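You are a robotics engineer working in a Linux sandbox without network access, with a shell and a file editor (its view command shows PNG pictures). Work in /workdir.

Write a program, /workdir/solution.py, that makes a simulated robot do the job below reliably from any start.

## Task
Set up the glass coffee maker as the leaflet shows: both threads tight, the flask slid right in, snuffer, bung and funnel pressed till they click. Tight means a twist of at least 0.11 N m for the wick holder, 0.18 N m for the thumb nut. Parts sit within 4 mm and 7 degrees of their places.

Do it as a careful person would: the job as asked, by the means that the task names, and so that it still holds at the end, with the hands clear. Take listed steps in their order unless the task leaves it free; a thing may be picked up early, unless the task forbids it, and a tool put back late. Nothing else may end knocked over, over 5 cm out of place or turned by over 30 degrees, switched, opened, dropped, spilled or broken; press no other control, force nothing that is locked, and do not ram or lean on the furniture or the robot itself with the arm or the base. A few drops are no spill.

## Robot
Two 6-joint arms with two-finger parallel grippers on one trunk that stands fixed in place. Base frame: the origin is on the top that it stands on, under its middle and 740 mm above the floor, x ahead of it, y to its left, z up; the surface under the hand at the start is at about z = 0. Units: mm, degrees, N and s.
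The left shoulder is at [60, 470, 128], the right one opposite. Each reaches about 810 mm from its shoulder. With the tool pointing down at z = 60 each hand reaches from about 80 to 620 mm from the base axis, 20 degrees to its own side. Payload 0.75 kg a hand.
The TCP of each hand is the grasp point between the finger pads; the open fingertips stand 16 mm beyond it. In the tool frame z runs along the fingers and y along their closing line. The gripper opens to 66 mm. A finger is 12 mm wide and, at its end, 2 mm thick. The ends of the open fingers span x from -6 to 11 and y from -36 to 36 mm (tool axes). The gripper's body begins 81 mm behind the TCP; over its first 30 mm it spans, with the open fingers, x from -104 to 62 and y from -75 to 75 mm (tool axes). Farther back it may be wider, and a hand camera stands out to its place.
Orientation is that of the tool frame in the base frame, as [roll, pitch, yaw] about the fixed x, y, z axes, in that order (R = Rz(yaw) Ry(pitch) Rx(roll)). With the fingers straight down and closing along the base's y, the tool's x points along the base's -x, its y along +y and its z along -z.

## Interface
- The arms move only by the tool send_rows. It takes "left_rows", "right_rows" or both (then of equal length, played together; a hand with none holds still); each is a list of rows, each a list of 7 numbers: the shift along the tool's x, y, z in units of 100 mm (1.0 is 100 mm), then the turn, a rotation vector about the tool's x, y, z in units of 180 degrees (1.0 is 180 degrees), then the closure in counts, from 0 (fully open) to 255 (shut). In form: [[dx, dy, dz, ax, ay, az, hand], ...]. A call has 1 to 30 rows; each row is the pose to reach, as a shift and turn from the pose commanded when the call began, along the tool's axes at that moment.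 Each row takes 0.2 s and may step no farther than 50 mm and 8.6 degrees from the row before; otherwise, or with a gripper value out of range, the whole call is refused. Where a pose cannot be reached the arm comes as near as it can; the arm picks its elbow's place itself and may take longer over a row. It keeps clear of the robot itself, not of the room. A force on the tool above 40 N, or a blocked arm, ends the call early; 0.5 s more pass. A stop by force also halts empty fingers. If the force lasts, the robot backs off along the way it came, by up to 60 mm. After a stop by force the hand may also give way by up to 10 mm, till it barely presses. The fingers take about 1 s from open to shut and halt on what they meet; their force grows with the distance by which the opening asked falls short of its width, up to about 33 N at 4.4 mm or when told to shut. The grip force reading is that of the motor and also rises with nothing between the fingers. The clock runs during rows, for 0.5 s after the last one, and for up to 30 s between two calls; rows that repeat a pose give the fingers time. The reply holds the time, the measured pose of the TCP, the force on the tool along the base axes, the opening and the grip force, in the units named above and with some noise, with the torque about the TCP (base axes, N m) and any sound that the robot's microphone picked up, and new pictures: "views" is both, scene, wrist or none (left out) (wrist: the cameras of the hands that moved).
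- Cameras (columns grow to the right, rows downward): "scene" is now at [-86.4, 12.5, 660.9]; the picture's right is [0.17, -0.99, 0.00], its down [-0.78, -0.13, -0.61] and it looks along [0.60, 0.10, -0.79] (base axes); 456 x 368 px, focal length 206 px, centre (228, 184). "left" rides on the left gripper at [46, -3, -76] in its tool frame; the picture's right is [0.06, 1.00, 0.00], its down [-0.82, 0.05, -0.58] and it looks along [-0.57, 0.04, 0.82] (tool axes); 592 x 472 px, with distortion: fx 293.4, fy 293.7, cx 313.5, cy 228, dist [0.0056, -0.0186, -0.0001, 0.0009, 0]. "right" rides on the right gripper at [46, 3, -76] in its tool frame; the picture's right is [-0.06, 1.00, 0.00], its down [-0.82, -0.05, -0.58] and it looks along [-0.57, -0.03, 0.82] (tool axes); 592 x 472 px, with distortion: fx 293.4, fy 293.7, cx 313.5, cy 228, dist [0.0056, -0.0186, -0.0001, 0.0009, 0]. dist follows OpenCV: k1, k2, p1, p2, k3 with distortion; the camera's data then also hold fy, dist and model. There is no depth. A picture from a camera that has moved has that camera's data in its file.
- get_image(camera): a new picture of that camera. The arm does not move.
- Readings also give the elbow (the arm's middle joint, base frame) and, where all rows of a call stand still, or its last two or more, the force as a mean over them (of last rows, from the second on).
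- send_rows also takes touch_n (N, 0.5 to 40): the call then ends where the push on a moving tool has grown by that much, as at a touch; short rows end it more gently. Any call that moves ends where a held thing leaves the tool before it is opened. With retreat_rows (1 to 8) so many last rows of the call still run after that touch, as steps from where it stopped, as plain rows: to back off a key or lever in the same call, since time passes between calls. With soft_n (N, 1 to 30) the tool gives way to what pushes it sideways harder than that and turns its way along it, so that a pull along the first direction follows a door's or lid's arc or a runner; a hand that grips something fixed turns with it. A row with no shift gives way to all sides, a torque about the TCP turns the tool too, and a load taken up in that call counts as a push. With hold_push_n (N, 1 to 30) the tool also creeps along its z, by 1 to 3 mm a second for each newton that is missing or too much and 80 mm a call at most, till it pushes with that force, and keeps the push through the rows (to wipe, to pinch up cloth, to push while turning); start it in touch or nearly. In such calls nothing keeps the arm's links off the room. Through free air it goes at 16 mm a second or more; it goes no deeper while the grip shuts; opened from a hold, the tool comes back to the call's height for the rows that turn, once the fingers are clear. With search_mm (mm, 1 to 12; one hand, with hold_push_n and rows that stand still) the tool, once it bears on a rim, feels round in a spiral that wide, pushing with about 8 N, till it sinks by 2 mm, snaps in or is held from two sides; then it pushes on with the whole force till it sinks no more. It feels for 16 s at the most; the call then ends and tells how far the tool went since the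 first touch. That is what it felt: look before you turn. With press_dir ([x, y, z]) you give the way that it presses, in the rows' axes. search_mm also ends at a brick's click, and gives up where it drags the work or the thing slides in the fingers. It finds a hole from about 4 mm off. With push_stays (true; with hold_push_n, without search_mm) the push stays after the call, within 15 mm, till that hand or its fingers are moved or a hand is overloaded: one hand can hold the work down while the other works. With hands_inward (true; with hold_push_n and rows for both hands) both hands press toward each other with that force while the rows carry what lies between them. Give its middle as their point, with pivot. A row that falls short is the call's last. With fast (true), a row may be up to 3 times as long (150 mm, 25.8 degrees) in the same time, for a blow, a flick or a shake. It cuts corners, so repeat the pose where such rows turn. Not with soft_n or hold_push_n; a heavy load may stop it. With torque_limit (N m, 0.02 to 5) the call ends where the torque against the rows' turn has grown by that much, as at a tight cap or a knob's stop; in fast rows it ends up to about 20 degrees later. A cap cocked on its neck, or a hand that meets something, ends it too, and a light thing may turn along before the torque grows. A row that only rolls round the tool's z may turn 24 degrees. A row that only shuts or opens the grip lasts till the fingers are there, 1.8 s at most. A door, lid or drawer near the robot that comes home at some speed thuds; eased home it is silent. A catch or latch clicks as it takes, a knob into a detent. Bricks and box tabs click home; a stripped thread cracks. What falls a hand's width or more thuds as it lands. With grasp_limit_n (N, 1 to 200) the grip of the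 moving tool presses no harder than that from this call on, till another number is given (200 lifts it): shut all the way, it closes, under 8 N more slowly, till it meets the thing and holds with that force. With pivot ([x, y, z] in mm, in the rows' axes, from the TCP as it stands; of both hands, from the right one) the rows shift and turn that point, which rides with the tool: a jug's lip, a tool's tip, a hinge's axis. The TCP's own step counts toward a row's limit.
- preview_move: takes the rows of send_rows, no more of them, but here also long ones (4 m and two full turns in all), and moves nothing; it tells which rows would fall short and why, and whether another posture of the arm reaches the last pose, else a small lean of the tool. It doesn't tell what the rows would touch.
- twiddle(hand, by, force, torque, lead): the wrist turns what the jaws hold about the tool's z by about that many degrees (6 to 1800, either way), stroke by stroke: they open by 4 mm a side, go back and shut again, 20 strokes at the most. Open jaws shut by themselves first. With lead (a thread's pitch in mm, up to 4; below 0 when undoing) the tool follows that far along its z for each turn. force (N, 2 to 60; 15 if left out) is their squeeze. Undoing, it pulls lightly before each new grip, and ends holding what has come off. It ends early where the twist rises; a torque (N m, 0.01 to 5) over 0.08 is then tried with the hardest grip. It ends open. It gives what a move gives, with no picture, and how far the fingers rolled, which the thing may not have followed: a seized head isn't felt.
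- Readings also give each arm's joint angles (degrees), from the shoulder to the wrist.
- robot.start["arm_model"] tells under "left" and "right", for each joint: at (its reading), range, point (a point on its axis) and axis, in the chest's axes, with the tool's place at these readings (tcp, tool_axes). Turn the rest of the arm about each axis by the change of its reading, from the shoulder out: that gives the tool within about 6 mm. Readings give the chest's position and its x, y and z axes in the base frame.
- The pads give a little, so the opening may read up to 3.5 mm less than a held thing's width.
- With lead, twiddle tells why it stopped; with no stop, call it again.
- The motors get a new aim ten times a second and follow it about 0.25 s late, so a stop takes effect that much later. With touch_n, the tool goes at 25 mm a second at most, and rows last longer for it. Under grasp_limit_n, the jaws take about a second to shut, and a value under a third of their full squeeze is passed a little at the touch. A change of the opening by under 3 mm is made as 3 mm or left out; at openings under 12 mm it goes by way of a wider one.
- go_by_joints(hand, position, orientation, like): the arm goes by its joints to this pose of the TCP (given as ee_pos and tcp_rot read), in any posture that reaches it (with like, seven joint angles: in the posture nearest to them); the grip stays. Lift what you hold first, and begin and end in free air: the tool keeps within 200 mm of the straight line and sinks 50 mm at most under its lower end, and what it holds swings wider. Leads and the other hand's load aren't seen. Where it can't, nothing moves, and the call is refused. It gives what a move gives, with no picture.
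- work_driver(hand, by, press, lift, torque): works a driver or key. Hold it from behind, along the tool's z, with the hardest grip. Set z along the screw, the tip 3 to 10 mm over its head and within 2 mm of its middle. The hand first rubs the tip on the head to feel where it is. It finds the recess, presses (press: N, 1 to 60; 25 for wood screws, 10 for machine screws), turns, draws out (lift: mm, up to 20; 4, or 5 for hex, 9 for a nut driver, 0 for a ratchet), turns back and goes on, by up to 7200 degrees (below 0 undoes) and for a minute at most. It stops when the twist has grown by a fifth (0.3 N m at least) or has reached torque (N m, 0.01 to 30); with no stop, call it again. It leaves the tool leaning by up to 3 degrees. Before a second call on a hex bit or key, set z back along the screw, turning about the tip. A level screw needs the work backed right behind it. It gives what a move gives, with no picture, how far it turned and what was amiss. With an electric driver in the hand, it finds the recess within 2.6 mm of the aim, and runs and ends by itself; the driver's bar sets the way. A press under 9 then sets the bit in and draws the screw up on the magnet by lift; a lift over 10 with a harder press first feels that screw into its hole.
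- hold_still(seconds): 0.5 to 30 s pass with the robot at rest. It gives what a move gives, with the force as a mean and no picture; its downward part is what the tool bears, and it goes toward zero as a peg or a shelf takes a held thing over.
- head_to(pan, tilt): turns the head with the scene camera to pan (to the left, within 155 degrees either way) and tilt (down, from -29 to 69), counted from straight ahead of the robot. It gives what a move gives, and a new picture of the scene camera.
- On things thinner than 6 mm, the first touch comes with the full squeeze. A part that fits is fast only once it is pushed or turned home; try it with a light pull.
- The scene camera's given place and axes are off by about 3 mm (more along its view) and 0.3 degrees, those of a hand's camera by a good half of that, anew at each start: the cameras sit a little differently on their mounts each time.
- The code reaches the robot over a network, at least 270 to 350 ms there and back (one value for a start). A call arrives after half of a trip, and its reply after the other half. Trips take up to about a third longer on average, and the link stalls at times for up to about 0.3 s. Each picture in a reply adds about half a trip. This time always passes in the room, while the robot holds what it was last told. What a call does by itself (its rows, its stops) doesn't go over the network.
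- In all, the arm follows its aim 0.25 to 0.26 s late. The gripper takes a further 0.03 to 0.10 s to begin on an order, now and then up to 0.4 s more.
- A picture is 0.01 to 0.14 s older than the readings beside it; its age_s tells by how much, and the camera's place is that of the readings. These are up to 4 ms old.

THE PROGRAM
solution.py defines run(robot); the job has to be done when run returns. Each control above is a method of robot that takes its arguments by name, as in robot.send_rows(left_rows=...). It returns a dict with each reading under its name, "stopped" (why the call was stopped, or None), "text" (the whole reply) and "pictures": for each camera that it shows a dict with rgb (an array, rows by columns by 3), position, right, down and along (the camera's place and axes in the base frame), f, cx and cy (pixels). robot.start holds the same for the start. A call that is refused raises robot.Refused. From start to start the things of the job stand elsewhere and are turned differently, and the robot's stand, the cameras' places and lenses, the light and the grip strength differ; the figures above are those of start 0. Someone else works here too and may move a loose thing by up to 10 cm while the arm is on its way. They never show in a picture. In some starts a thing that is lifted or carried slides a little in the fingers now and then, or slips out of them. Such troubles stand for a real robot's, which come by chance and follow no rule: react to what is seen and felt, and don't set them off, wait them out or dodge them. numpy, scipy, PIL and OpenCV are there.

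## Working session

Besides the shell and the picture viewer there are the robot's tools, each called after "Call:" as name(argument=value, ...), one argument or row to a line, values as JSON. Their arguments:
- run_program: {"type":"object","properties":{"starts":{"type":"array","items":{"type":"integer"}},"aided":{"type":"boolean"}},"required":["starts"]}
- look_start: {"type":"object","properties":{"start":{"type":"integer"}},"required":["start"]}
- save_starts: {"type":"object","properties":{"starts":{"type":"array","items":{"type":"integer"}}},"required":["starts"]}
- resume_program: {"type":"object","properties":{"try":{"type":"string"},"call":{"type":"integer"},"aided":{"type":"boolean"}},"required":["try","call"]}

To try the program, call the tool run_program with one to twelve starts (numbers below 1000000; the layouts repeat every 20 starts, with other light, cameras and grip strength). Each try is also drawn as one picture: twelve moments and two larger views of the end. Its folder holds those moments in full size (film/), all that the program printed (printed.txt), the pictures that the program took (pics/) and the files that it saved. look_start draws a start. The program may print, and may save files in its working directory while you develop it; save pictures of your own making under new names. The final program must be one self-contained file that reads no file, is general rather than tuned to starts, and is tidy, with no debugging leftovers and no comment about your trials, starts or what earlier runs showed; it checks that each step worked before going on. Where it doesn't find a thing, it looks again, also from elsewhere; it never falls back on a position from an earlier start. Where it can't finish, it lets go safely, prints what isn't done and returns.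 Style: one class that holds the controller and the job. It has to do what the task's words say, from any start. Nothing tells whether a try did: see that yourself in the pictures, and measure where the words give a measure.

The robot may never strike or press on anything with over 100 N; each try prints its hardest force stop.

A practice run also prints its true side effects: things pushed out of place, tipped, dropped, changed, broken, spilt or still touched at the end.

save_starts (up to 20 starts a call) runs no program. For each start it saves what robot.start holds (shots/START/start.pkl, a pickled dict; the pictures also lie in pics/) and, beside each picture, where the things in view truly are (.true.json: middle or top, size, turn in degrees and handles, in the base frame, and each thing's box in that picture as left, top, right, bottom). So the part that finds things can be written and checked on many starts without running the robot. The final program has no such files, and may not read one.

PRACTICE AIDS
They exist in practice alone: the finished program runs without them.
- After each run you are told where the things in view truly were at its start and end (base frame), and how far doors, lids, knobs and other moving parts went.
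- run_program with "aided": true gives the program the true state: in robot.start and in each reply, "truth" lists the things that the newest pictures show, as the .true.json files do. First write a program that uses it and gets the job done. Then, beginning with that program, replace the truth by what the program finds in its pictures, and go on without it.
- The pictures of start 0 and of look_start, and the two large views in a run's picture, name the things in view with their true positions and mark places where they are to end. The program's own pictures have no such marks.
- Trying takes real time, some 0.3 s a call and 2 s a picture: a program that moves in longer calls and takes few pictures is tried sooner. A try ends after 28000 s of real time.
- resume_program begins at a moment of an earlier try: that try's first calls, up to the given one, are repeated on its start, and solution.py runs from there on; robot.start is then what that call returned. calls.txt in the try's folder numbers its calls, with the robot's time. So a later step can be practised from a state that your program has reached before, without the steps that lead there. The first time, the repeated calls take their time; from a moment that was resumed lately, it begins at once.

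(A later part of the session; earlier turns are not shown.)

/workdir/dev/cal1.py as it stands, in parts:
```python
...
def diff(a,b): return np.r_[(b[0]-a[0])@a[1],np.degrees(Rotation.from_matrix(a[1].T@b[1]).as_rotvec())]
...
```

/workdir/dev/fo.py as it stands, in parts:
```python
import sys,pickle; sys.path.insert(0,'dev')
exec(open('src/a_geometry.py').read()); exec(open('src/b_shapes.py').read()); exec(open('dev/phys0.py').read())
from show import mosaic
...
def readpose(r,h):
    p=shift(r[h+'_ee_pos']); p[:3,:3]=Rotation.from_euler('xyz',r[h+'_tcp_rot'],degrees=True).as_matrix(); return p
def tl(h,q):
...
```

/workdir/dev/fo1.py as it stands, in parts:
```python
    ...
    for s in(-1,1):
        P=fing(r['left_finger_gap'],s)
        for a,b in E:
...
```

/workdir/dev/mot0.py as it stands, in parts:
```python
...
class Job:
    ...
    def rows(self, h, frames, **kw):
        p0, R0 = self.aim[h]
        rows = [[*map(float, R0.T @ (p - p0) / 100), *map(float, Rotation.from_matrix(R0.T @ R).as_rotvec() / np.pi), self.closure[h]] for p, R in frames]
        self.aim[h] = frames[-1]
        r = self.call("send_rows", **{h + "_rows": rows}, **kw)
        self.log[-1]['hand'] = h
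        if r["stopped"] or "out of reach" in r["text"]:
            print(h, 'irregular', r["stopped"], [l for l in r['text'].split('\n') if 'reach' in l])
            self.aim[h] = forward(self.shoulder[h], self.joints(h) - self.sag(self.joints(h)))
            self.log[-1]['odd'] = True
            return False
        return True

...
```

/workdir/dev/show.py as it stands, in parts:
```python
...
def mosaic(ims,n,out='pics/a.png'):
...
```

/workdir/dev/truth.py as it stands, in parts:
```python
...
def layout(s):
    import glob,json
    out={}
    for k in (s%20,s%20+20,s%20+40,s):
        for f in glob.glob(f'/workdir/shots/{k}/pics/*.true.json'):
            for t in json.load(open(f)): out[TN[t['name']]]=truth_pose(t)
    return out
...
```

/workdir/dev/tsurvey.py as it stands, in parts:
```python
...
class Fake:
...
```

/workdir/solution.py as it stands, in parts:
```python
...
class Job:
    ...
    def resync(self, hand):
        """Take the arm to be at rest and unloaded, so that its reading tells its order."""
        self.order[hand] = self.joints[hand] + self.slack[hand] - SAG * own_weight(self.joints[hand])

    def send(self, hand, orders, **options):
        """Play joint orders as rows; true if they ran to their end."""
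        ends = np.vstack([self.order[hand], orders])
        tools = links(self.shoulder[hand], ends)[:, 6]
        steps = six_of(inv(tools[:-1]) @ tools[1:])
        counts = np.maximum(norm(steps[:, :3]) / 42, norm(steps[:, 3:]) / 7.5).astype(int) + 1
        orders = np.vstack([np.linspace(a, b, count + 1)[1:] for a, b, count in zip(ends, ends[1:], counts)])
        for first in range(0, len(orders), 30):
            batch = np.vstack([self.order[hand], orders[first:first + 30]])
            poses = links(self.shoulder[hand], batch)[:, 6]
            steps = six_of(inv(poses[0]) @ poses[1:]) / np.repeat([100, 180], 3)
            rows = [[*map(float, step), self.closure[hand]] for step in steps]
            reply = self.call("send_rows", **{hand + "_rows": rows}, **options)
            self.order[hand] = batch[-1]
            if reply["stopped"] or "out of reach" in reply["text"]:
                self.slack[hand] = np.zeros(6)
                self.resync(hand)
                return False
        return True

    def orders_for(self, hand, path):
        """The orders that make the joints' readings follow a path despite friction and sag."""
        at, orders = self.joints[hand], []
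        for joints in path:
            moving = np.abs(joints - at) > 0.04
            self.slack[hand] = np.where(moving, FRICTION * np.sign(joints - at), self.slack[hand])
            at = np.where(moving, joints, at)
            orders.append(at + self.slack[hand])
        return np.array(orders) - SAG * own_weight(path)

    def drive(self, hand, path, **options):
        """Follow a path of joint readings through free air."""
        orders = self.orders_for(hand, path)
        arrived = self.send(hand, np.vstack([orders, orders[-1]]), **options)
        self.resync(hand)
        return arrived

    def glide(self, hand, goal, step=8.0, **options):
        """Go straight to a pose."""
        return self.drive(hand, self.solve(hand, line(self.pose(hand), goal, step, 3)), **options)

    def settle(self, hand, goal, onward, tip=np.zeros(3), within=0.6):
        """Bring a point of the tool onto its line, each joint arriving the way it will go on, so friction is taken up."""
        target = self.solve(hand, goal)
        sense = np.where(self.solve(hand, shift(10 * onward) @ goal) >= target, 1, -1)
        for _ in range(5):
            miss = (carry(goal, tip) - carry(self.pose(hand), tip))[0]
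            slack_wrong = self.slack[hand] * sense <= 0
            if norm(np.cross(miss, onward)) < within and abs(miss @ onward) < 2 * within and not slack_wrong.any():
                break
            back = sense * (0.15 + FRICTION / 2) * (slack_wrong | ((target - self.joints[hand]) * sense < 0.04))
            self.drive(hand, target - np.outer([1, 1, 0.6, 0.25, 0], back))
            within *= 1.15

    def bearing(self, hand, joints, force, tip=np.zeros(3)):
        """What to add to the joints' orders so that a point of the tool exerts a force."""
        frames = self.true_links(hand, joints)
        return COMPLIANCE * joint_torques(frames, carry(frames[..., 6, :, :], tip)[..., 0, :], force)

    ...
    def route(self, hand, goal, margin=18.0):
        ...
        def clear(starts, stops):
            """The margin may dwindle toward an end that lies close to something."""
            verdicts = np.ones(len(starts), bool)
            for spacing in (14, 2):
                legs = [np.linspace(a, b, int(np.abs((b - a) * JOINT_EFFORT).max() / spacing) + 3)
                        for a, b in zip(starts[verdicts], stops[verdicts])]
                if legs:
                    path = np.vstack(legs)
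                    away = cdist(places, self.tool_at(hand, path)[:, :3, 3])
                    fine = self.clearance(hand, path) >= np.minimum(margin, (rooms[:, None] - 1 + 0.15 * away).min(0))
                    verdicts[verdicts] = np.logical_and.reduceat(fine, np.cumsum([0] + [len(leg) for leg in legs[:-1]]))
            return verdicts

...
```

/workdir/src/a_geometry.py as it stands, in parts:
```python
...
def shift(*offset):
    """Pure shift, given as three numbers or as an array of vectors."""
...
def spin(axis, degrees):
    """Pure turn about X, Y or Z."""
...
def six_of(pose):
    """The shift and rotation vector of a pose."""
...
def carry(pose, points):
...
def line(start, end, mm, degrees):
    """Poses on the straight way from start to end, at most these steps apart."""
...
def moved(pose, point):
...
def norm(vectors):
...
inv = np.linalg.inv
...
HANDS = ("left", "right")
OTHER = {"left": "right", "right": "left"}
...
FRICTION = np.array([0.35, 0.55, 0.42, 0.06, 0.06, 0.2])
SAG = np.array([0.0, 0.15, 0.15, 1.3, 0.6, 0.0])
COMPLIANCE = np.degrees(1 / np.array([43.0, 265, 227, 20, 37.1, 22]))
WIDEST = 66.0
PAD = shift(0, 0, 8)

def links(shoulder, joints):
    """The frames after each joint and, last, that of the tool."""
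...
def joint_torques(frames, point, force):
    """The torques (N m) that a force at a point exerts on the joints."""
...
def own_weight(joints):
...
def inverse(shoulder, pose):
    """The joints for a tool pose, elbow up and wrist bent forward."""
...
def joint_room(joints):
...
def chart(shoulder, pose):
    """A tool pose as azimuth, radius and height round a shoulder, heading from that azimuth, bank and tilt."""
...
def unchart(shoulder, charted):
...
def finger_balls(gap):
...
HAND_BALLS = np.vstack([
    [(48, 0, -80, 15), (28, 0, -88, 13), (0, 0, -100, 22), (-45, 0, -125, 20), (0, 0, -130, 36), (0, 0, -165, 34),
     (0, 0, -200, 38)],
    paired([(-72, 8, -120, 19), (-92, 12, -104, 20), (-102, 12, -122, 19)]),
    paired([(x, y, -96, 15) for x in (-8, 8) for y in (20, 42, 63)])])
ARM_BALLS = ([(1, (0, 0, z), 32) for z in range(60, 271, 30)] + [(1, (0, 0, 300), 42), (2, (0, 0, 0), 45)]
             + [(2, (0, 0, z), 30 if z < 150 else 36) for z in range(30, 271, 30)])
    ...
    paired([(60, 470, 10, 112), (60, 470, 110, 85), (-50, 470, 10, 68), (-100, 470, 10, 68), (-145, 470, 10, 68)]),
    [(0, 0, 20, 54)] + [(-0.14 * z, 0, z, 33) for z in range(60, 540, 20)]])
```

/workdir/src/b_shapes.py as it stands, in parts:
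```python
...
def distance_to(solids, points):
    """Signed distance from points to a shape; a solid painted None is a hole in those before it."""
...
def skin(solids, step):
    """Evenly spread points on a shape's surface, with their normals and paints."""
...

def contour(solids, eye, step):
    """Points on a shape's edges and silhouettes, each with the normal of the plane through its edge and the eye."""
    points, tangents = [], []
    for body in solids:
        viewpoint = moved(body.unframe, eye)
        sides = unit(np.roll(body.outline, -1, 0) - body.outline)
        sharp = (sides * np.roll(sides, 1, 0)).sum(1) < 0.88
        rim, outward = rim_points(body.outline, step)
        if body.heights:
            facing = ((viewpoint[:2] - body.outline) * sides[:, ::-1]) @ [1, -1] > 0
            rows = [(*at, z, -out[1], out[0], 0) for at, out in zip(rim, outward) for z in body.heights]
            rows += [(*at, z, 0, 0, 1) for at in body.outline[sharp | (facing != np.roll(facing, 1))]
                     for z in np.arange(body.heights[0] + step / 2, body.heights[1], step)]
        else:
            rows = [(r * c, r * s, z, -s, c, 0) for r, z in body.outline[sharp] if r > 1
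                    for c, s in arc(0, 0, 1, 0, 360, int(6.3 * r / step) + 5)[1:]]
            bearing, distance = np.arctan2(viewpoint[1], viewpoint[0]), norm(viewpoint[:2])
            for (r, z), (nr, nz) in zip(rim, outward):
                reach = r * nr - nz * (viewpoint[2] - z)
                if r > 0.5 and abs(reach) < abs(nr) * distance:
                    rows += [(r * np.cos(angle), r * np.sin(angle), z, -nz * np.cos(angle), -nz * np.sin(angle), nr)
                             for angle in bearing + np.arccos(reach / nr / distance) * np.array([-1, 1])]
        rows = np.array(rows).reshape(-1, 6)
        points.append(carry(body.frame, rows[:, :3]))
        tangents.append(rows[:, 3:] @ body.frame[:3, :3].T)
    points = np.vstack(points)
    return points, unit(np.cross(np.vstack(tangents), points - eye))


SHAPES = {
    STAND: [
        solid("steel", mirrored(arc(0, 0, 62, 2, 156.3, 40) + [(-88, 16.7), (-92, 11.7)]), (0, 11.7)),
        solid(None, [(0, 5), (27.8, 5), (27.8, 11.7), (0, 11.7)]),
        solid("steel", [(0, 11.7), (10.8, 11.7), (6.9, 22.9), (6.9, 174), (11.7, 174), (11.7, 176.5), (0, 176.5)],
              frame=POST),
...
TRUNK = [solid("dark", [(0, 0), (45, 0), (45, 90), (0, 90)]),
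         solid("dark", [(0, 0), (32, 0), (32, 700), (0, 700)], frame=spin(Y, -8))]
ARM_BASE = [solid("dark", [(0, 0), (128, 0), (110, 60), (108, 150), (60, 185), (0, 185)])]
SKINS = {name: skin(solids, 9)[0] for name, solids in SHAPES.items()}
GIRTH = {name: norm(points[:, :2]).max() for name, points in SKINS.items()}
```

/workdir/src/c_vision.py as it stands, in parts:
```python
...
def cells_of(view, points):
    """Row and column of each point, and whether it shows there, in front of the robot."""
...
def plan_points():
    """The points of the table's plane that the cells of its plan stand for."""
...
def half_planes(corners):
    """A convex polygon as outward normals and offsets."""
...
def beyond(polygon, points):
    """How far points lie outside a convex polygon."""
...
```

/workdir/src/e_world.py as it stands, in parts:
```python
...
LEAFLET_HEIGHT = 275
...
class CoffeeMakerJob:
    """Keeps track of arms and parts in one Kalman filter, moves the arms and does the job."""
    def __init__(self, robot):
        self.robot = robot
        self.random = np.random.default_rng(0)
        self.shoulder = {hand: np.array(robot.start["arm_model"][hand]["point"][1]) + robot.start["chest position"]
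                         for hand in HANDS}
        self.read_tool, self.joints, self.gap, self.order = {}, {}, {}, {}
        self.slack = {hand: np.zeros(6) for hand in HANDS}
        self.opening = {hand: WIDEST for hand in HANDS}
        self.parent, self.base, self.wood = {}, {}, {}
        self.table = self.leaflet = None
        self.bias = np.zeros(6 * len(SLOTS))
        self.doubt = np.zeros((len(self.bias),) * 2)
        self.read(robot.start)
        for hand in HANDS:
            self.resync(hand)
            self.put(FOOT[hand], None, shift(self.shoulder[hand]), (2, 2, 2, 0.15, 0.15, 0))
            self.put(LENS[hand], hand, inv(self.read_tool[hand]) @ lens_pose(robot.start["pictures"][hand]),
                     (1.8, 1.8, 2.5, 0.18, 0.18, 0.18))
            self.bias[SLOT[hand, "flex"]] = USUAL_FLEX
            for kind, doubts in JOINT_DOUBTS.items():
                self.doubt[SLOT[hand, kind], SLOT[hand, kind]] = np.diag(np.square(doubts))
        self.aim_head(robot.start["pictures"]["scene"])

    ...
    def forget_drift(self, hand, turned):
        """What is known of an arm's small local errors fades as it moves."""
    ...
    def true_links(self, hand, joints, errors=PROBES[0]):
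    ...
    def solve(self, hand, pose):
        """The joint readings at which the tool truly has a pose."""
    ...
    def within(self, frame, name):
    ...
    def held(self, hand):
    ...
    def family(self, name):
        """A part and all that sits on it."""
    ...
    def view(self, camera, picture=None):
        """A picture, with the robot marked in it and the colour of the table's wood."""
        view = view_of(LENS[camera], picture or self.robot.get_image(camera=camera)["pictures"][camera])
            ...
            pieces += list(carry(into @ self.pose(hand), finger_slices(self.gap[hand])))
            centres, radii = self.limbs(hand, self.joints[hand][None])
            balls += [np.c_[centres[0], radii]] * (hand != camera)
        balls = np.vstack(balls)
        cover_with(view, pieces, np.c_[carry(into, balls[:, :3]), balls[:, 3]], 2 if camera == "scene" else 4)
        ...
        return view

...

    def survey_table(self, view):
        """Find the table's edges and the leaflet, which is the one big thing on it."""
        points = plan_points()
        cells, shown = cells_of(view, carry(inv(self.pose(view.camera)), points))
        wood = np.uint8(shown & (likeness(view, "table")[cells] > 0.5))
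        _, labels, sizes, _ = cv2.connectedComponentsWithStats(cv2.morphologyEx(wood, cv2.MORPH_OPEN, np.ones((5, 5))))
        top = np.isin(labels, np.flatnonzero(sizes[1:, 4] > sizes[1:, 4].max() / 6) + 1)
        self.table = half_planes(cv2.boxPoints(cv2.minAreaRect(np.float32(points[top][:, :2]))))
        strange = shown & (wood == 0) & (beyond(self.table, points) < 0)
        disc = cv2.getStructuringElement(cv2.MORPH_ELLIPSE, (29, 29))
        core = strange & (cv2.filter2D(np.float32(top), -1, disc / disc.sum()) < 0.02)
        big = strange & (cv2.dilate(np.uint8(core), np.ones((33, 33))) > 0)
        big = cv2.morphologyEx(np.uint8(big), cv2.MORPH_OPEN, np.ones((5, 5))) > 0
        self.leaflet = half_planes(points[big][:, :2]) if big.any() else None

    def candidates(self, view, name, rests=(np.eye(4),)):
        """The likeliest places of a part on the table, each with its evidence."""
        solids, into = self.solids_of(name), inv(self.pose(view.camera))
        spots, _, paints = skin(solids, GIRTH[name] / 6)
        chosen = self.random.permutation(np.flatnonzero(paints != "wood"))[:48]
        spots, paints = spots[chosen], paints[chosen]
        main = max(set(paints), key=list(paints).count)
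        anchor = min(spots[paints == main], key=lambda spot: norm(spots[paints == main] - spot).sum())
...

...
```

View /workdir/start0/pics/000_scene.png

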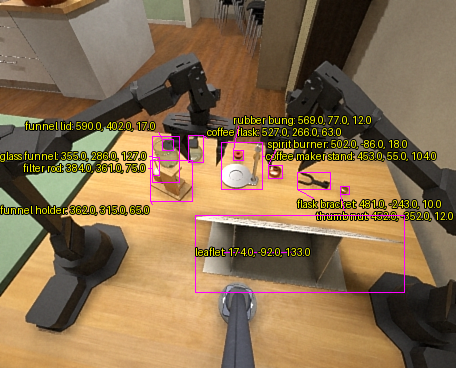

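```bash
cd /workdir; cp src/f_motion.py old/f_motion_v0.py; cat > src/f_motion.py <<'EOF'

    # ------------------------------------------------------------- moving

    def read(self, reply):
        self.reply = reply
        for hand in HANDS:
            pose = shift(reply[hand + "_ee_pos"])
            pose[:3, :3] = Rotation.from_euler("xyz", reply[hand + "_tcp_rot"], degrees=True).as_matrix()
            joints = inverse(self.shoulder[hand], pose)
            self.forget_drift(hand, joints - self.joints.get(hand, joints))
            self.read_tool[hand], self.joints[hand], self.gap[hand] = pose, joints, reply[hand + "_finger_gap"]

    def resync(self, hand):
        """Take the arm to be at rest and unloaded, so that its reading tells its order."""
        self.order[hand] = self.joints[hand] + self.slack[hand] - SAG * own_weight(self.joints[hand])

    def send(self, hand, orders, **options):
        """Play joint orders as rows; true if they ran to their end."""
        ends = np.vstack([self.order[hand], orders])
        tools = links(self.shoulder[hand], ends)[:, 6]
        steps = six_of(inv(tools[:-1]) @ tools[1:])
        counts = np.maximum(norm(steps[:, :3]) / 42, norm(steps[:, 3:]) / 7.5).astype(int) + 1
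        orders = np.vstack([np.linspace(a, b, count + 1)[1:] for a, b, count in zip(ends, ends[1:], counts)])
        closure = round(255 * (1 - self.opening[hand] / WIDEST))
        for first in range(0, len(orders), 30):
            batch = np.vstack([self.order[hand], orders[first:first + 30]])
            poses = links(self.shoulder[hand], batch)[:, 6]
            steps = six_of(inv(poses[0]) @ poses[1:]) / np.repeat([100, 180], 3)
            self.read(self.robot.send_rows(**{hand + "_rows": [[*step, closure] for step in steps.tolist()]}, **options))
            self.order[hand] = batch[-1]
            if self.reply["stopped"] or "out of reach" in self.reply["text"]:
                self.slack[hand] = np.zeros(6)
                self.resync(hand)
                return False
        return True

    def orders_for(self, hand, path):
        """The orders that make the joints' readings follow a path despite friction and sag."""
        at, orders = self.joints[hand], []
        for joints in path:
            moving = np.abs(joints - at) > 0.04
            self.slack[hand] = np.where(moving, FRICTION * np.sign(joints - at), self.slack[hand])
            at = np.where(moving, joints, at)
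            orders.append(at + self.slack[hand])
        return np.array(orders) - SAG * own_weight(path)

    def drive(self, hand, path):
        """Follow a path of joint readings through free air."""
        orders = self.orders_for(hand, path)
        arrived = self.send(hand, np.vstack([orders, orders[-1]]))
        self.resync(hand)
        if not arrived:
            raise RuntimeError(f"the {hand} arm was stopped: {self.reply['stopped'] or 'out of reach'}")

    def glide(self, hand, goal, step=8.0):
        """Go straight to a pose."""
        self.drive(hand, self.solve(hand, line(self.pose(hand), goal, step, 3)))

    def settle(self, hand, goal, onward, tip=PAD[:3, 3], within=0.6):
        """Bring a point of the tool onto its line, each joint arriving the way it will go on, so friction is taken up."""
        target = self.solve(hand, goal)
        sense = np.where(self.solve(hand, shift(10 * onward) @ goal) >= target, 1, -1)
        for _ in range(5):
            miss = moved(goal, tip) - moved(self.pose(hand), tip)
            slack_wrong = self.slack[hand] * sense <= 0
            if norm(np.cross(miss, onward)) < within and abs(miss @ onward) < 2 * within and not slack_wrong.any():
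                break
            back = sense * (0.15 + FRICTION / 2) * (slack_wrong | ((target - self.joints[hand]) * sense < 0.04))
            self.drive(hand, target - np.outer([1, 1, 0.6, 0.25, 0], back))
            within *= 1.15

    def bearing(self, hand, joints, force, tip=PAD[:3, 3]):
        """What to add to the joints' orders so that a point of the tool exerts a force."""
        frames = self.true_links(hand, joints)
        return COMPLIANCE * joint_torques(frames, moved(frames[..., 6, :, :], tip), force)

    def travel(self, hand, goal):
        """Go to a pose round whatever is in the way, slowly at both ends."""
        way = self.route(hand, goal)
        if way is None:
            raise RuntimeError(f"no clear way for the {hand} arm")
        dense = np.vstack([way[:1]] + [np.linspace(a, b, 41)[1:] for a, b in zip(way, way[1:])])
        tools = unchart(self.shoulder[hand], dense)
        path, steps = self.solve(hand, tools), six_of(inv(tools[:-1]) @ tools[1:])
        effort = np.max([norm(steps[:, :3]) / 30, norm(steps[:, 3:]) / 6, np.abs(np.diff(path, axis=0)).max(1) / 7], 0)
        gone = np.r_[0, np.cumsum(effort + 1e-9)]
        count = int(gone[-1]) + 4
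        pace = np.minimum(np.minimum(np.arange(1, count + 1) / 2, np.arange(count, 0, -1) / 4), 1)
        marks = np.cumsum(pace) / pace.sum() * gone[-1]
        self.drive(hand, np.stack([np.interp(marks, gone, angles) for angles in path.T], -1))

    def route(self, hand, goal, margin=18.0):
        """Charted corners of a short, clear way to a pose, or None: trees grow from both ends till they meet."""
        shoulder = self.shoulder[hand]
        ends = np.array([chart(shoulder, self.pose(hand)), chart(shoulder, goal)])

        def rooms(charted):
            joints = self.solve(hand, unchart(shoulder, charted))
            return np.minimum(self.clearance(hand, joints), margin + 4 * joint_room(joints))

        at_ends = rooms(ends)

        def clear(starts, stops):
            """The margin may dwindle toward an end that lies close to something."""
            verdicts = np.ones(len(starts), bool)
            for spacing in (70, 10):
                legs = [np.linspace(a, b, int(norm((b - a) * CHART_SCALE) / spacing) + 3)
                        for a, b in zip(starts[verdicts], stops[verdicts])]
                if legs:
                    path = np.vstack(legs)
                    needed = (at_ends[:, None] - 1 + 0.15 * cdist(ends * CHART_SCALE, path * CHART_SCALE)).min(0)
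                    verdicts[verdicts] = np.logical_and.reduceat(rooms(path) >= np.minimum(margin, needed),
                                                                 np.cumsum([0] + [len(leg) for leg in legs[:-1]]))
            return verdicts

        trees, tried = ([ends[:1]], [ends[1:]]), set()
        for attempt in range(14):
            tips = [np.array([way[-1] for way in tree]) for tree in trees]
            lengths = [np.array([norm(np.diff(way, axis=0) * CHART_SCALE).sum() for way in tree]) for tree in trees]
            cost = cdist(tips[0] * CHART_SCALE, tips[1] * CHART_SCALE) + lengths[0][:, None] + lengths[1]
            cost *= self.random.uniform(1, 1 + attempt / 8, cost.shape)
            pairs = [pair for pair in zip(*np.unravel_index(cost.argsort(None), cost.shape)) if pair not in tried][:24]
            tried.update(pairs)
            first, second = np.array(pairs, int).reshape(-1, 2).T
            for index in np.flatnonzero(clear(tips[0][first], tips[1][second])):
                way, kept = np.vstack([trees[0][first[index]], trees[1][second[index]][::-1]]), [0]
                while kept[-1] < len(way) - 1:
                    later = np.arange(kept[-1] + 1, len(way))
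                    kept.append(later[clear(way[[kept[-1]] * len(later)], way[later])].max(initial=later[0]))
                return way[kept]
            for tree, own, others in zip(trees, tips, tips[::-1]):
                roots = self.random.integers(len(tree), size=16)
                shoots = own[roots] + ((self.random.normal(size=(16, 6)) * [6, 50, 50, 15, 0, 0] + [0, 0, 90, 0, 0, 0])
                                       * self.random.uniform(0, 1.4, (16, 1)))
                shoots += (self.random.choice(others, 16) - shoots) * self.random.uniform(0, 1, (16, 6)) ** 4
                if not self.held(hand) or attempt > 6:
                    shoots[:, 5] += self.random.normal(size=16) * 15
                tree += [np.vstack([tree[root], shoot])
                         for root, shoot, fine in zip(roots, shoots, clear(own[roots], shoots)) if fine]
        return None

    def limbs(self, hand, joints, riders=np.zeros((0, 4))):
        """Centres and radii of balls that cover an arm and its hand, and of those that ride on the tool."""
        frames, balls = self.true_links(hand, joints), np.vstack([HAND_BALLS, riders])
        arm = np.stack([moved(frames[..., link, :, :], centre) for link, centre, _ in ARM_BALLS], -2)
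        return (np.concatenate([arm, carry(frames[..., 6, :, :], balls[:, :3])], -2),
                np.r_[[radius for _, _, radius in ARM_BALLS], balls[:, 3]])

    def riders(self, hand, gap=None, ignore=()):
        """Balls that cover the fingers and what they hold."""
        load = [carry(self.within(hand, name), HULLS[name]) for name in self.family(hand)[1:] if name not in ignore]
        return np.vstack([finger_balls(self.gap[hand] if gap is None else gap)]
                         + [np.c_[points, np.ones(len(points))] for points in load])

    def clearance(self, hand, joints, riders=None, ignore=(), partner=True):
        """For each posture, the least room between the arm and anything else; the bulky parts keep more."""
        centres, radii = self.limbs(hand, joints, self.riders(hand) if riders is None else riders)
        arm, bulk = len(ARM_BALLS), len(ARM_BALLS) + len(HAND_BALLS)
        radii = radii + np.select([np.arange(len(radii)) < arm, np.arange(len(radii)) < bulk], [8, 2])
        room = centres[..., 2] - radii
        things = [(SHAPES[name], self.pose(name), BULK[name], 0) for name in SHAPES
                  if name in self.parent and name not in (*ignore, *self.family(hand))]
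        things += [(TRUNK, np.eye(4), 700, 0)]
        things += [(ARM_BASE, shift(self.shoulder[side] * [1, 1, 0]), 200, arm * (side == hand)) for side in HANDS]
        for solids, pose, size, first in things:
            near = norm(centres - pose[:3, 3]) < size + radii + 30
            near[:, :first] = False
            gaps = distance_to(solids, carry(inv(pose), centres[near])) - radii[np.nonzero(near)[1]]
            room[near] = np.minimum(room[near], gaps)
        if self.leaflet:
            room = np.minimum(room, np.maximum(beyond(self.leaflet, centres), centres[..., 2] - LEAFLET_HEIGHT)
                              - radii - 10)
        if self.walls:
            room = np.minimum(room, -beyond(self.walls, centres) - radii)
        own = norm(centres[:, arm:bulk, None] - centres[:, None, :arm - 6:2]) - radii[:arm - 6:2]
        room[:, arm:bulk] = np.minimum(room[:, arm:bulk], own.min(-1) - radii[arm:bulk] + 10)
        if partner:
            others, sizes = self.limbs(OTHER[hand], self.joints[OTHER[hand]], finger_balls(self.gap[OTHER[hand]]))
            near = norm(centres[..., None, :] - others[[6, 14, arm + 3]]).min(-1) < 280
            apart = (cdist(centres[near], others) - sizes).min(-1) - radii[np.nonzero(near)[1]] - 8
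            room[near] = np.minimum(room[near], apart)
        return room.min(1)
EOF
python3 - <<'EOF'
import re
p='src/b_shapes.py'; s=open(p).read()
s=s.replace('''SKINS = {name: skin(solids, 9)[0] for name, solids in SHAPES.items()}
GIRTH = {name: norm(points[:, :2]).max() for name, points in SKINS.items()}
''','''SKINS = {name: skin(solids, 4)[0] for name, solids in SHAPES.items()}
HULLS = {name: spread_out(points, 60) for name, points in SKINS.items()}
GIRTH = {name: norm(points[:, :2]).max() for name, points in SKINS.items()}
BULK = {name: norm(points).max() for name, points in SKINS.items()}
''')
s=s.replace('''def contour(solids, eye, step):''','''def spread_out(points, count):
    """Some of the points, each as far as may be from those before it."""
    chosen = [points[norm(points).argmax()]]
    while len(chosen) < count:
        chosen.append(points[cdist(points, chosen).min(1).argmax()])
    return np.array(chosen)


def contour(solids, eye, step):''')
open(p,'w').write(s)
p='src/a_geometry.py'; s=open(p).read()
s=s.replace("WIDEST = 66.0\n","CHART_SCALE = np.array([6.0, 1, 1, 1.2, 3, 3])\nWIDEST = 66.0\n")
open(p,'w').write(s)
p='src/e_world.py'; s=open(p).read()
s=s.replace("self.table = self.leaflet = None","self.table = self.leaflet = self.walls = None")
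s=s.replace('''            centres, radii = self.limbs(hand, self.joints[hand][None])
            balls += [np.c_[centres[0], radii]] * (hand != camera)
''','''            balls += [np.column_stack(self.limbs(hand, self.joints[hand]))] * (hand != camera)
''')
open(p,'w').write(s)
EOF
cat > dev/t1.py <<'EOF'
exec(open('dev/tsurvey.py').read())
ims=[]
for s in map(int,sys.argv[1:]):
    t0=time.time(); f=Fake(s); j=CoffeeMakerJob(f); v=j.view('scene',f.start['pictures']['scene']); j.survey_table(v)
    im=np.ascontiguousarray(f.start['pictures']['scene']['rgb'][...,::-1])
    P=plan_points(); into=inv(j.pose(v.camera)); c,sh=cells_of(v,carry(into,P))
    plan=im[c]*(0.4+0.6*sh[...,None]); plan=plan.astype(np.uint8)
    plan[np.abs(beyond(j.table,P))<4]=(0,255,0)
    if j.leaflet: plan[np.abs(beyond(j.leaflet,P))<4]=(0,0,255)
    for fn in glob.glob(f'shots/{s}/pics/000_scene.true.json'):
        for t in json.load(open(fn)):
            if t['name']=='leaflet':
                T=shift(t['centre'])@spin(Z,t['yaw']); b=carry(T,np.array([(a*t['size'][0]/2,b*t['size'][1]/2,0) for a,b in((1,1),(1,-1),(-1,-1),(-1,1))]))
                plan[np.abs(beyond(half_planes(b[:,:2]),P))<3]=(255,0,0)
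                print(s,'leaflet out by',beyond(j.leaflet,b).max().round() if j.leaflet else None,t['centre'],t['size'],t['yaw'],'table',np.c_[j.table[0],j.table[1]].round(1).tolist(),round(time.time()-t0,2))
    plan=np.ascontiguousarray(plan.transpose(1,0,2)[::-1,::-1]); cv2.putText(plan,str(s),(5,20),0,.7,(0,255,255),2); ims.append(plan)
mosaic(ims,5)
EOF
python3 dev/t1.py $(seq 0 19)
```

```text
Traceback (most recent call last):
  File "/workdir/dev/t1.py", line 12, in <module>
    if t['name']=='leaflet':
       ~^^^^^^^^
TypeError: string indices must be integers, not 'str'
```

```bash
cd /workdir; sed -i "s/for t in json.load(open(fn)):/for t in json.load(open(fn))['things']:/" dev/t1.py; sed -i "s/for t in json.load(open(f)):/for t in json.load(open(f))['things']:/" dev/truth.py; python3 dev/t1.py $(seq 0 19)
```

```text
0 leaflet out by 5.0 [174.0, -92.0, 133.0] [420.0, 193.0, 265.0] 92.0 table [[0.0, -1.0, 570.0], [1.0, -0.0, 765.0], [0.0, 1.0, 675.0], [-1.0, -0.0, 190.0]] 0.15
4 leaflet out by 7.0 [194.0, 19.0, 133.0] [420.0, 193.0, 265.0] 87.0 table [[-1.0, -0.0, 89.8], [0.0, -1.0, 579.1], [1.0, 0.0, 898.2], [-0.0, 1.0, 656.4]] 0.13
10 leaflet out by 26.0 [198.0, 154.0, 133.0] [420.0, 193.0, 265.0] 92.0 table [[-0.4, -0.9, 450.3], [0.9, -0.4, 805.0], [0.4, 0.9, 533.2], [-0.9, 0.4, 80.7]] 0.17
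17 leaflet out by -56.0 [499.0, 55.0, 133.0] [420.0, 193.0, 265.0] -98.0 table [[-1.0, -0.0, 395.0], [0.0, -1.0, 713.6], [1.0, 0.0, 819.5], [-0.0, 1.0, 562.7]] 0.21
```

View /workdir/pics/a.png

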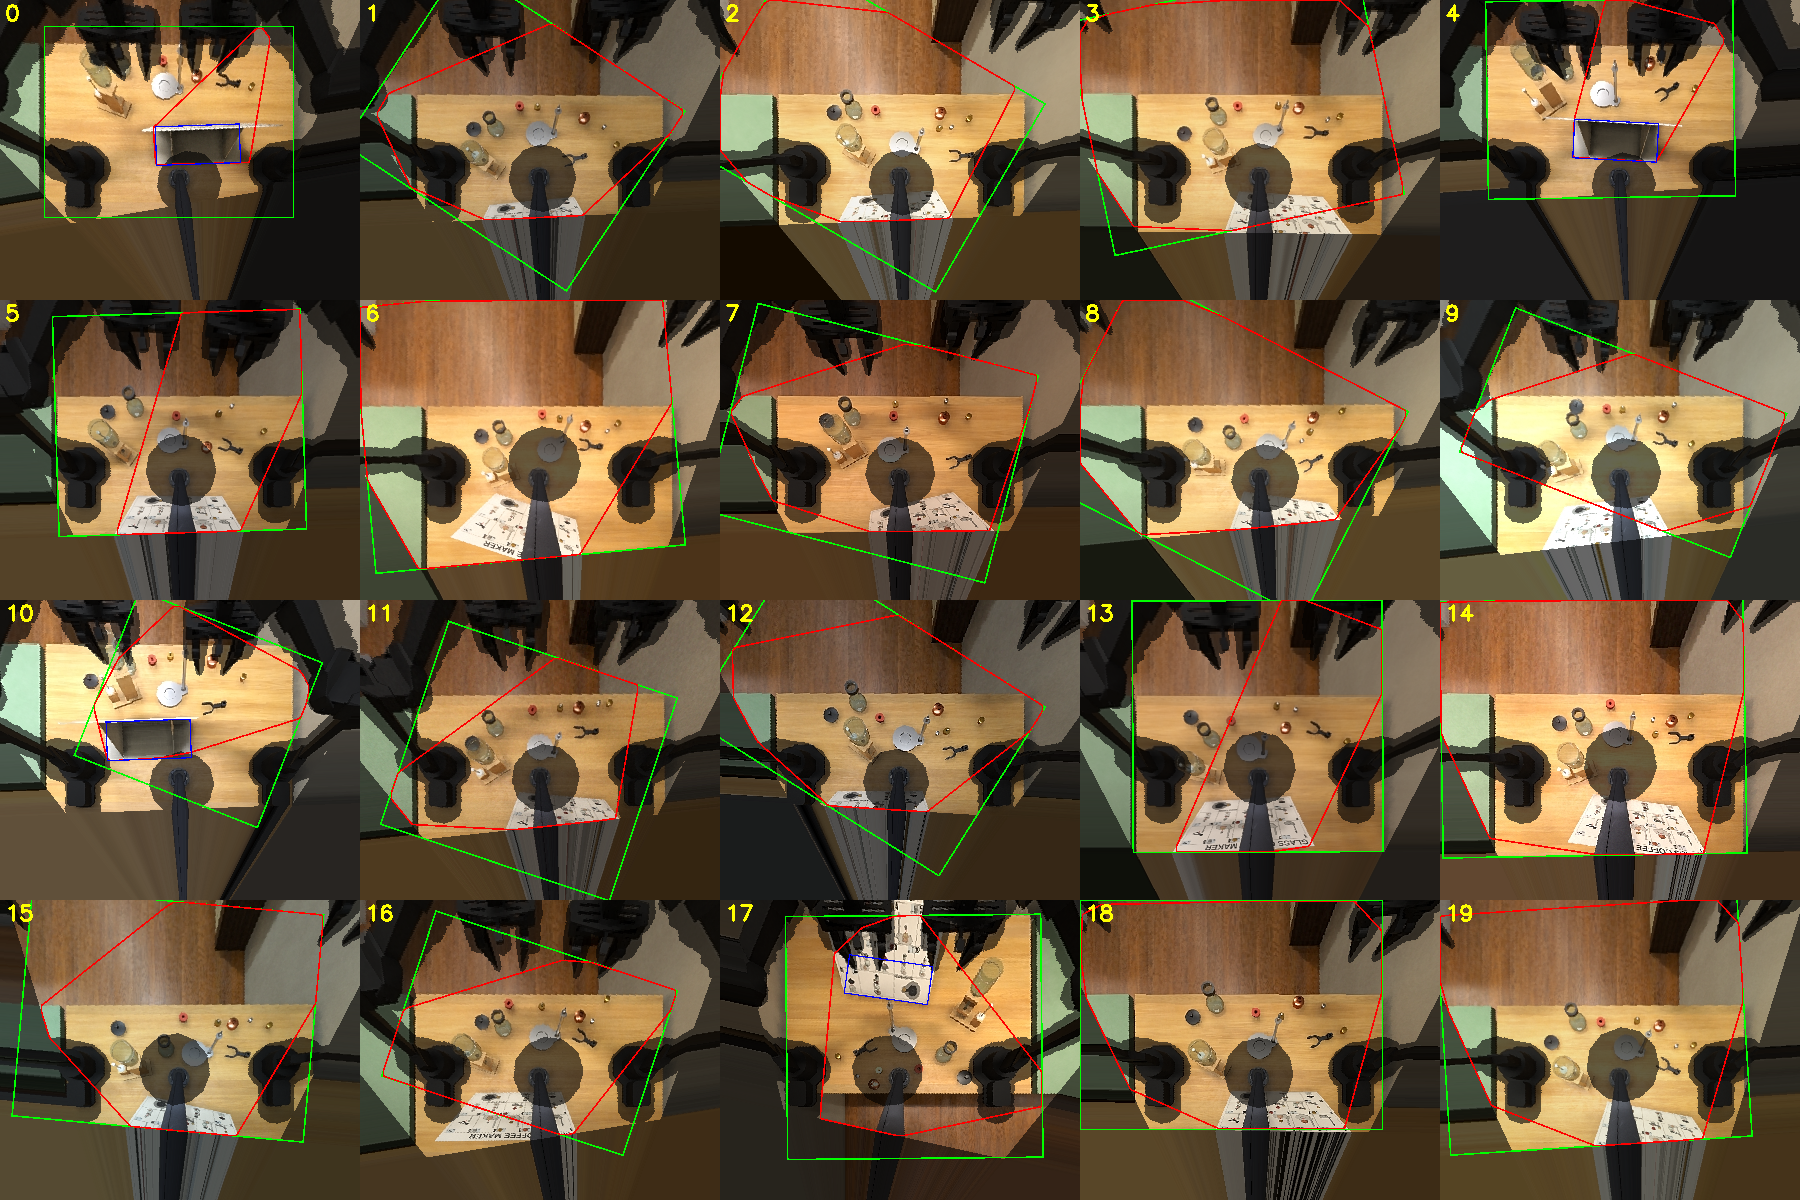

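```bash
cd /workdir; sed -i 's/\[(0, 0, 20, 54)\] + \[(-0.14 \* z, 0, z, 33) for z in range(60, 540, 20)\]/[(0, 0, 20, 54)] + [(-0.25 * z, 0, z, 19) for z in range(60, 560, 12)]/' src/a_geometry.py
cat > dev/t2.py <<'EOF'
exec(open('dev/tsurvey.py').read())
ims=[]
for s in map(int,sys.argv[1:]):
    t0=time.time(); f=Fake(s); j=CoffeeMakerJob(f); v=j.view('scene',f.start['pictures']['scene'])
    P=plan_points(); into=inv(j.pose(v.camera)); c,sh=cells_of(v,carry(into,P))
    h=(v.hues-v.wood)[c]
    plan=np.hstack([np.clip(128+h[...,k]*g,0,255).T[::-1,::-1]*sh.T[::-1,::-1] for k,g in enumerate((200,1000,600))]).astype(np.uint8)
    ims.append(np.dstack([plan]*3))
mosaic(ims,2)
EOF
python3 dev/t2.py 0 2 6 7 8 13 17 29
```

```text
(no output)
```

View /workdir/pics/a.png

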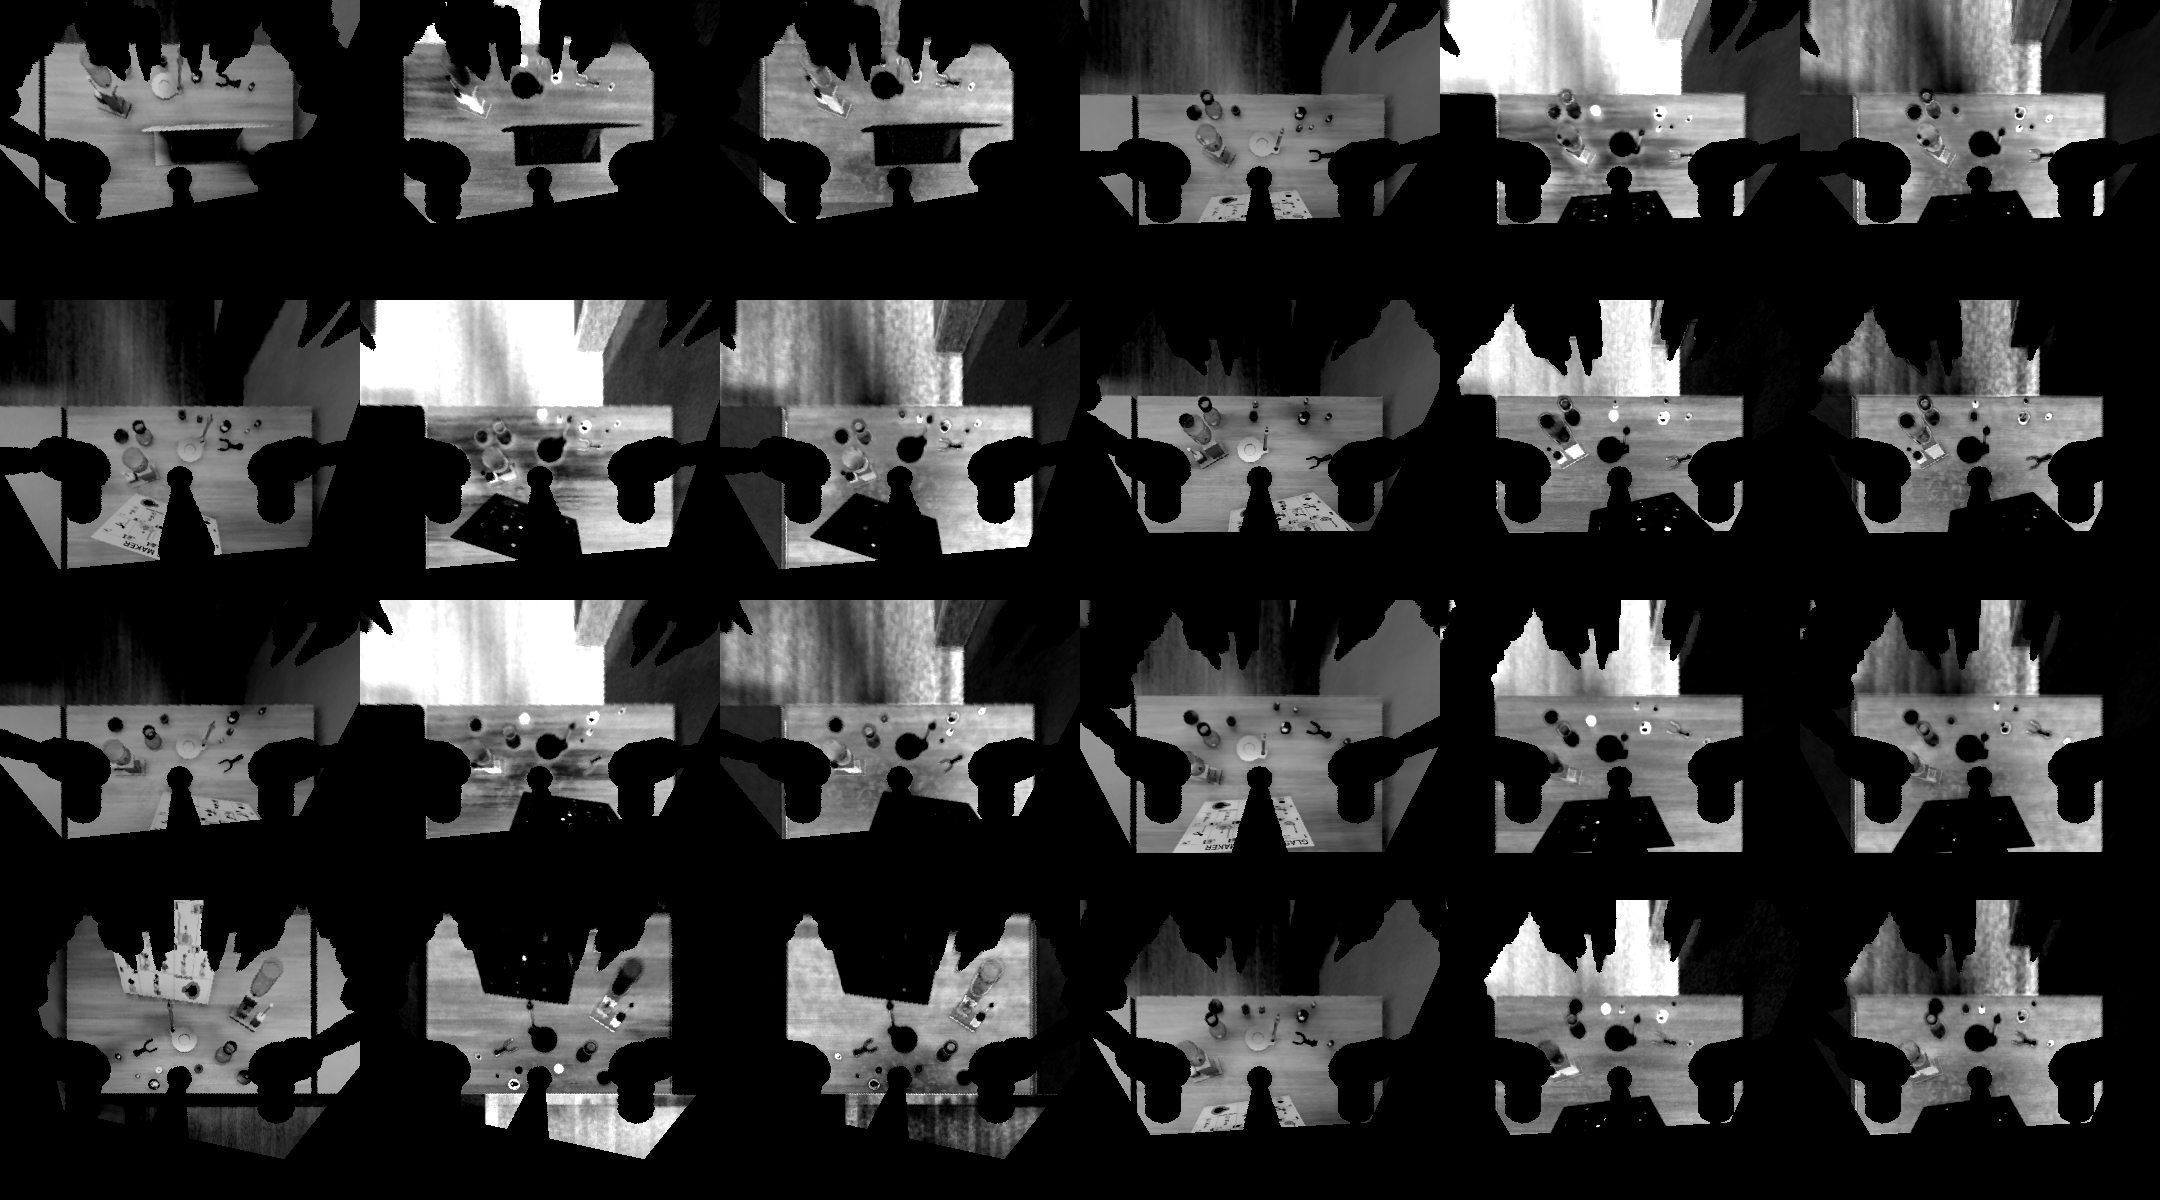

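```bash
cd /workdir; python3 - <<'EOF'
p='src/e_world.py'; s=open(p).read()
a=s.index('    def survey_table'); b=s.index('    def candidates')
s=s[:a]+'''    def survey_table(self, view):
        """Find the edges of the table, on which the robot stands square, and the leaflet, the one big thing on it."""
        points = plan_points()
        cells, shown = cells_of(view, carry(inv(self.pose(view.camera)), points))
        light, red, yellow = np.moveaxis((view.hues - view.wood)[cells], -1, 0)
        wood = shown & (light > -0.3) & (red < 0.07) & (yellow > -0.2)
        inside, edges = np.abs(points[..., 1]) < self.shoulder["left"][1], []
        for axis in (X, Y):
            gains = np.r_[0, np.cumsum(((wood - 0.3 * shown) * inside).sum(axis))]
            middle = int((50 - PLAN_CORNER[axis]) / PLAN_CELL)
            low, high = middle - gains[middle::-1].argmin(), middle + gains[middle:].argmax()
            edges.append(PLAN_CORNER[axis] + PLAN_CELL * np.array([low, high]) - PLAN_CELL / 2)
            inside = (points[..., axis] > edges[-1][0]) & (points[..., axis] < edges[-1][1])
        self.table = half_planes([(x, y) for x in edges[X] for y in edges[Y]])
        self.walls = np.array([[0, -1], [0, 1]]), np.maximum(np.abs(edges[Y]), self.shoulder["left"][1] + 170)
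        pale = np.uint8(shown & (yellow < -0.2) & (beyond(self.table, points) < -10))
        core = cv2.filter2D(np.float32(pale), -1, np.ones((29, 29)) / 29 ** 2)
        core = (core > 0.2) & (core > 5 * cv2.filter2D(np.float32(wood), -1, np.ones((29, 29)) / 29 ** 2))
        big = cv2.morphologyEx(pale & cv2.dilate(np.uint8(core), np.ones((37, 37))), cv2.MORPH_OPEN, np.ones((6, 6)))
        self.leaflet = half_planes(points[big > 0][:, :2]) if big.any() else None

'''+s[b:]
open(p,'w').write(s)
EOF
python3 dev/t1.py $(seq 20 39)
```

```text
20 leaflet out by 139.0 [174.0, -92.0, 133.0] [420.0, 193.0, 265.0] 92.0 table [[0.0, 1.0, 792.5], [-1.0, -0.0, 62.5], [0.0, -1.0, 827.5], [1.0, -0.0, 672.5]] 0.12
24 leaflet out by 96.0 [194.0, 19.0, 133.0] [420.0, 193.0, 265.0] 87.0 table [[0.0, 1.0, 807.5], [-1.0, -0.0, 102.5], [0.0, -1.0, 562.5], [1.0, -0.0, 667.5]] 0.11
30 leaflet out by 59.0 [198.0, 154.0, 133.0] [420.0, 193.0, 265.0] 92.0 table [[0.0, 1.0, 657.5], [-1.0, -0.0, 2.5], [0.0, -1.0, 572.5], [1.0, -0.0, 682.5]] 0.11
37 leaflet out by 16.0 [499.0, 55.0, 133.0] [420.0, 193.0, 265.0] -98.0 table [[0.0, 1.0, 577.5], [-1.0, -0.0, 67.5], [0.0, -1.0, 902.5], [1.0, -0.0, 667.5]] 0.1
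```

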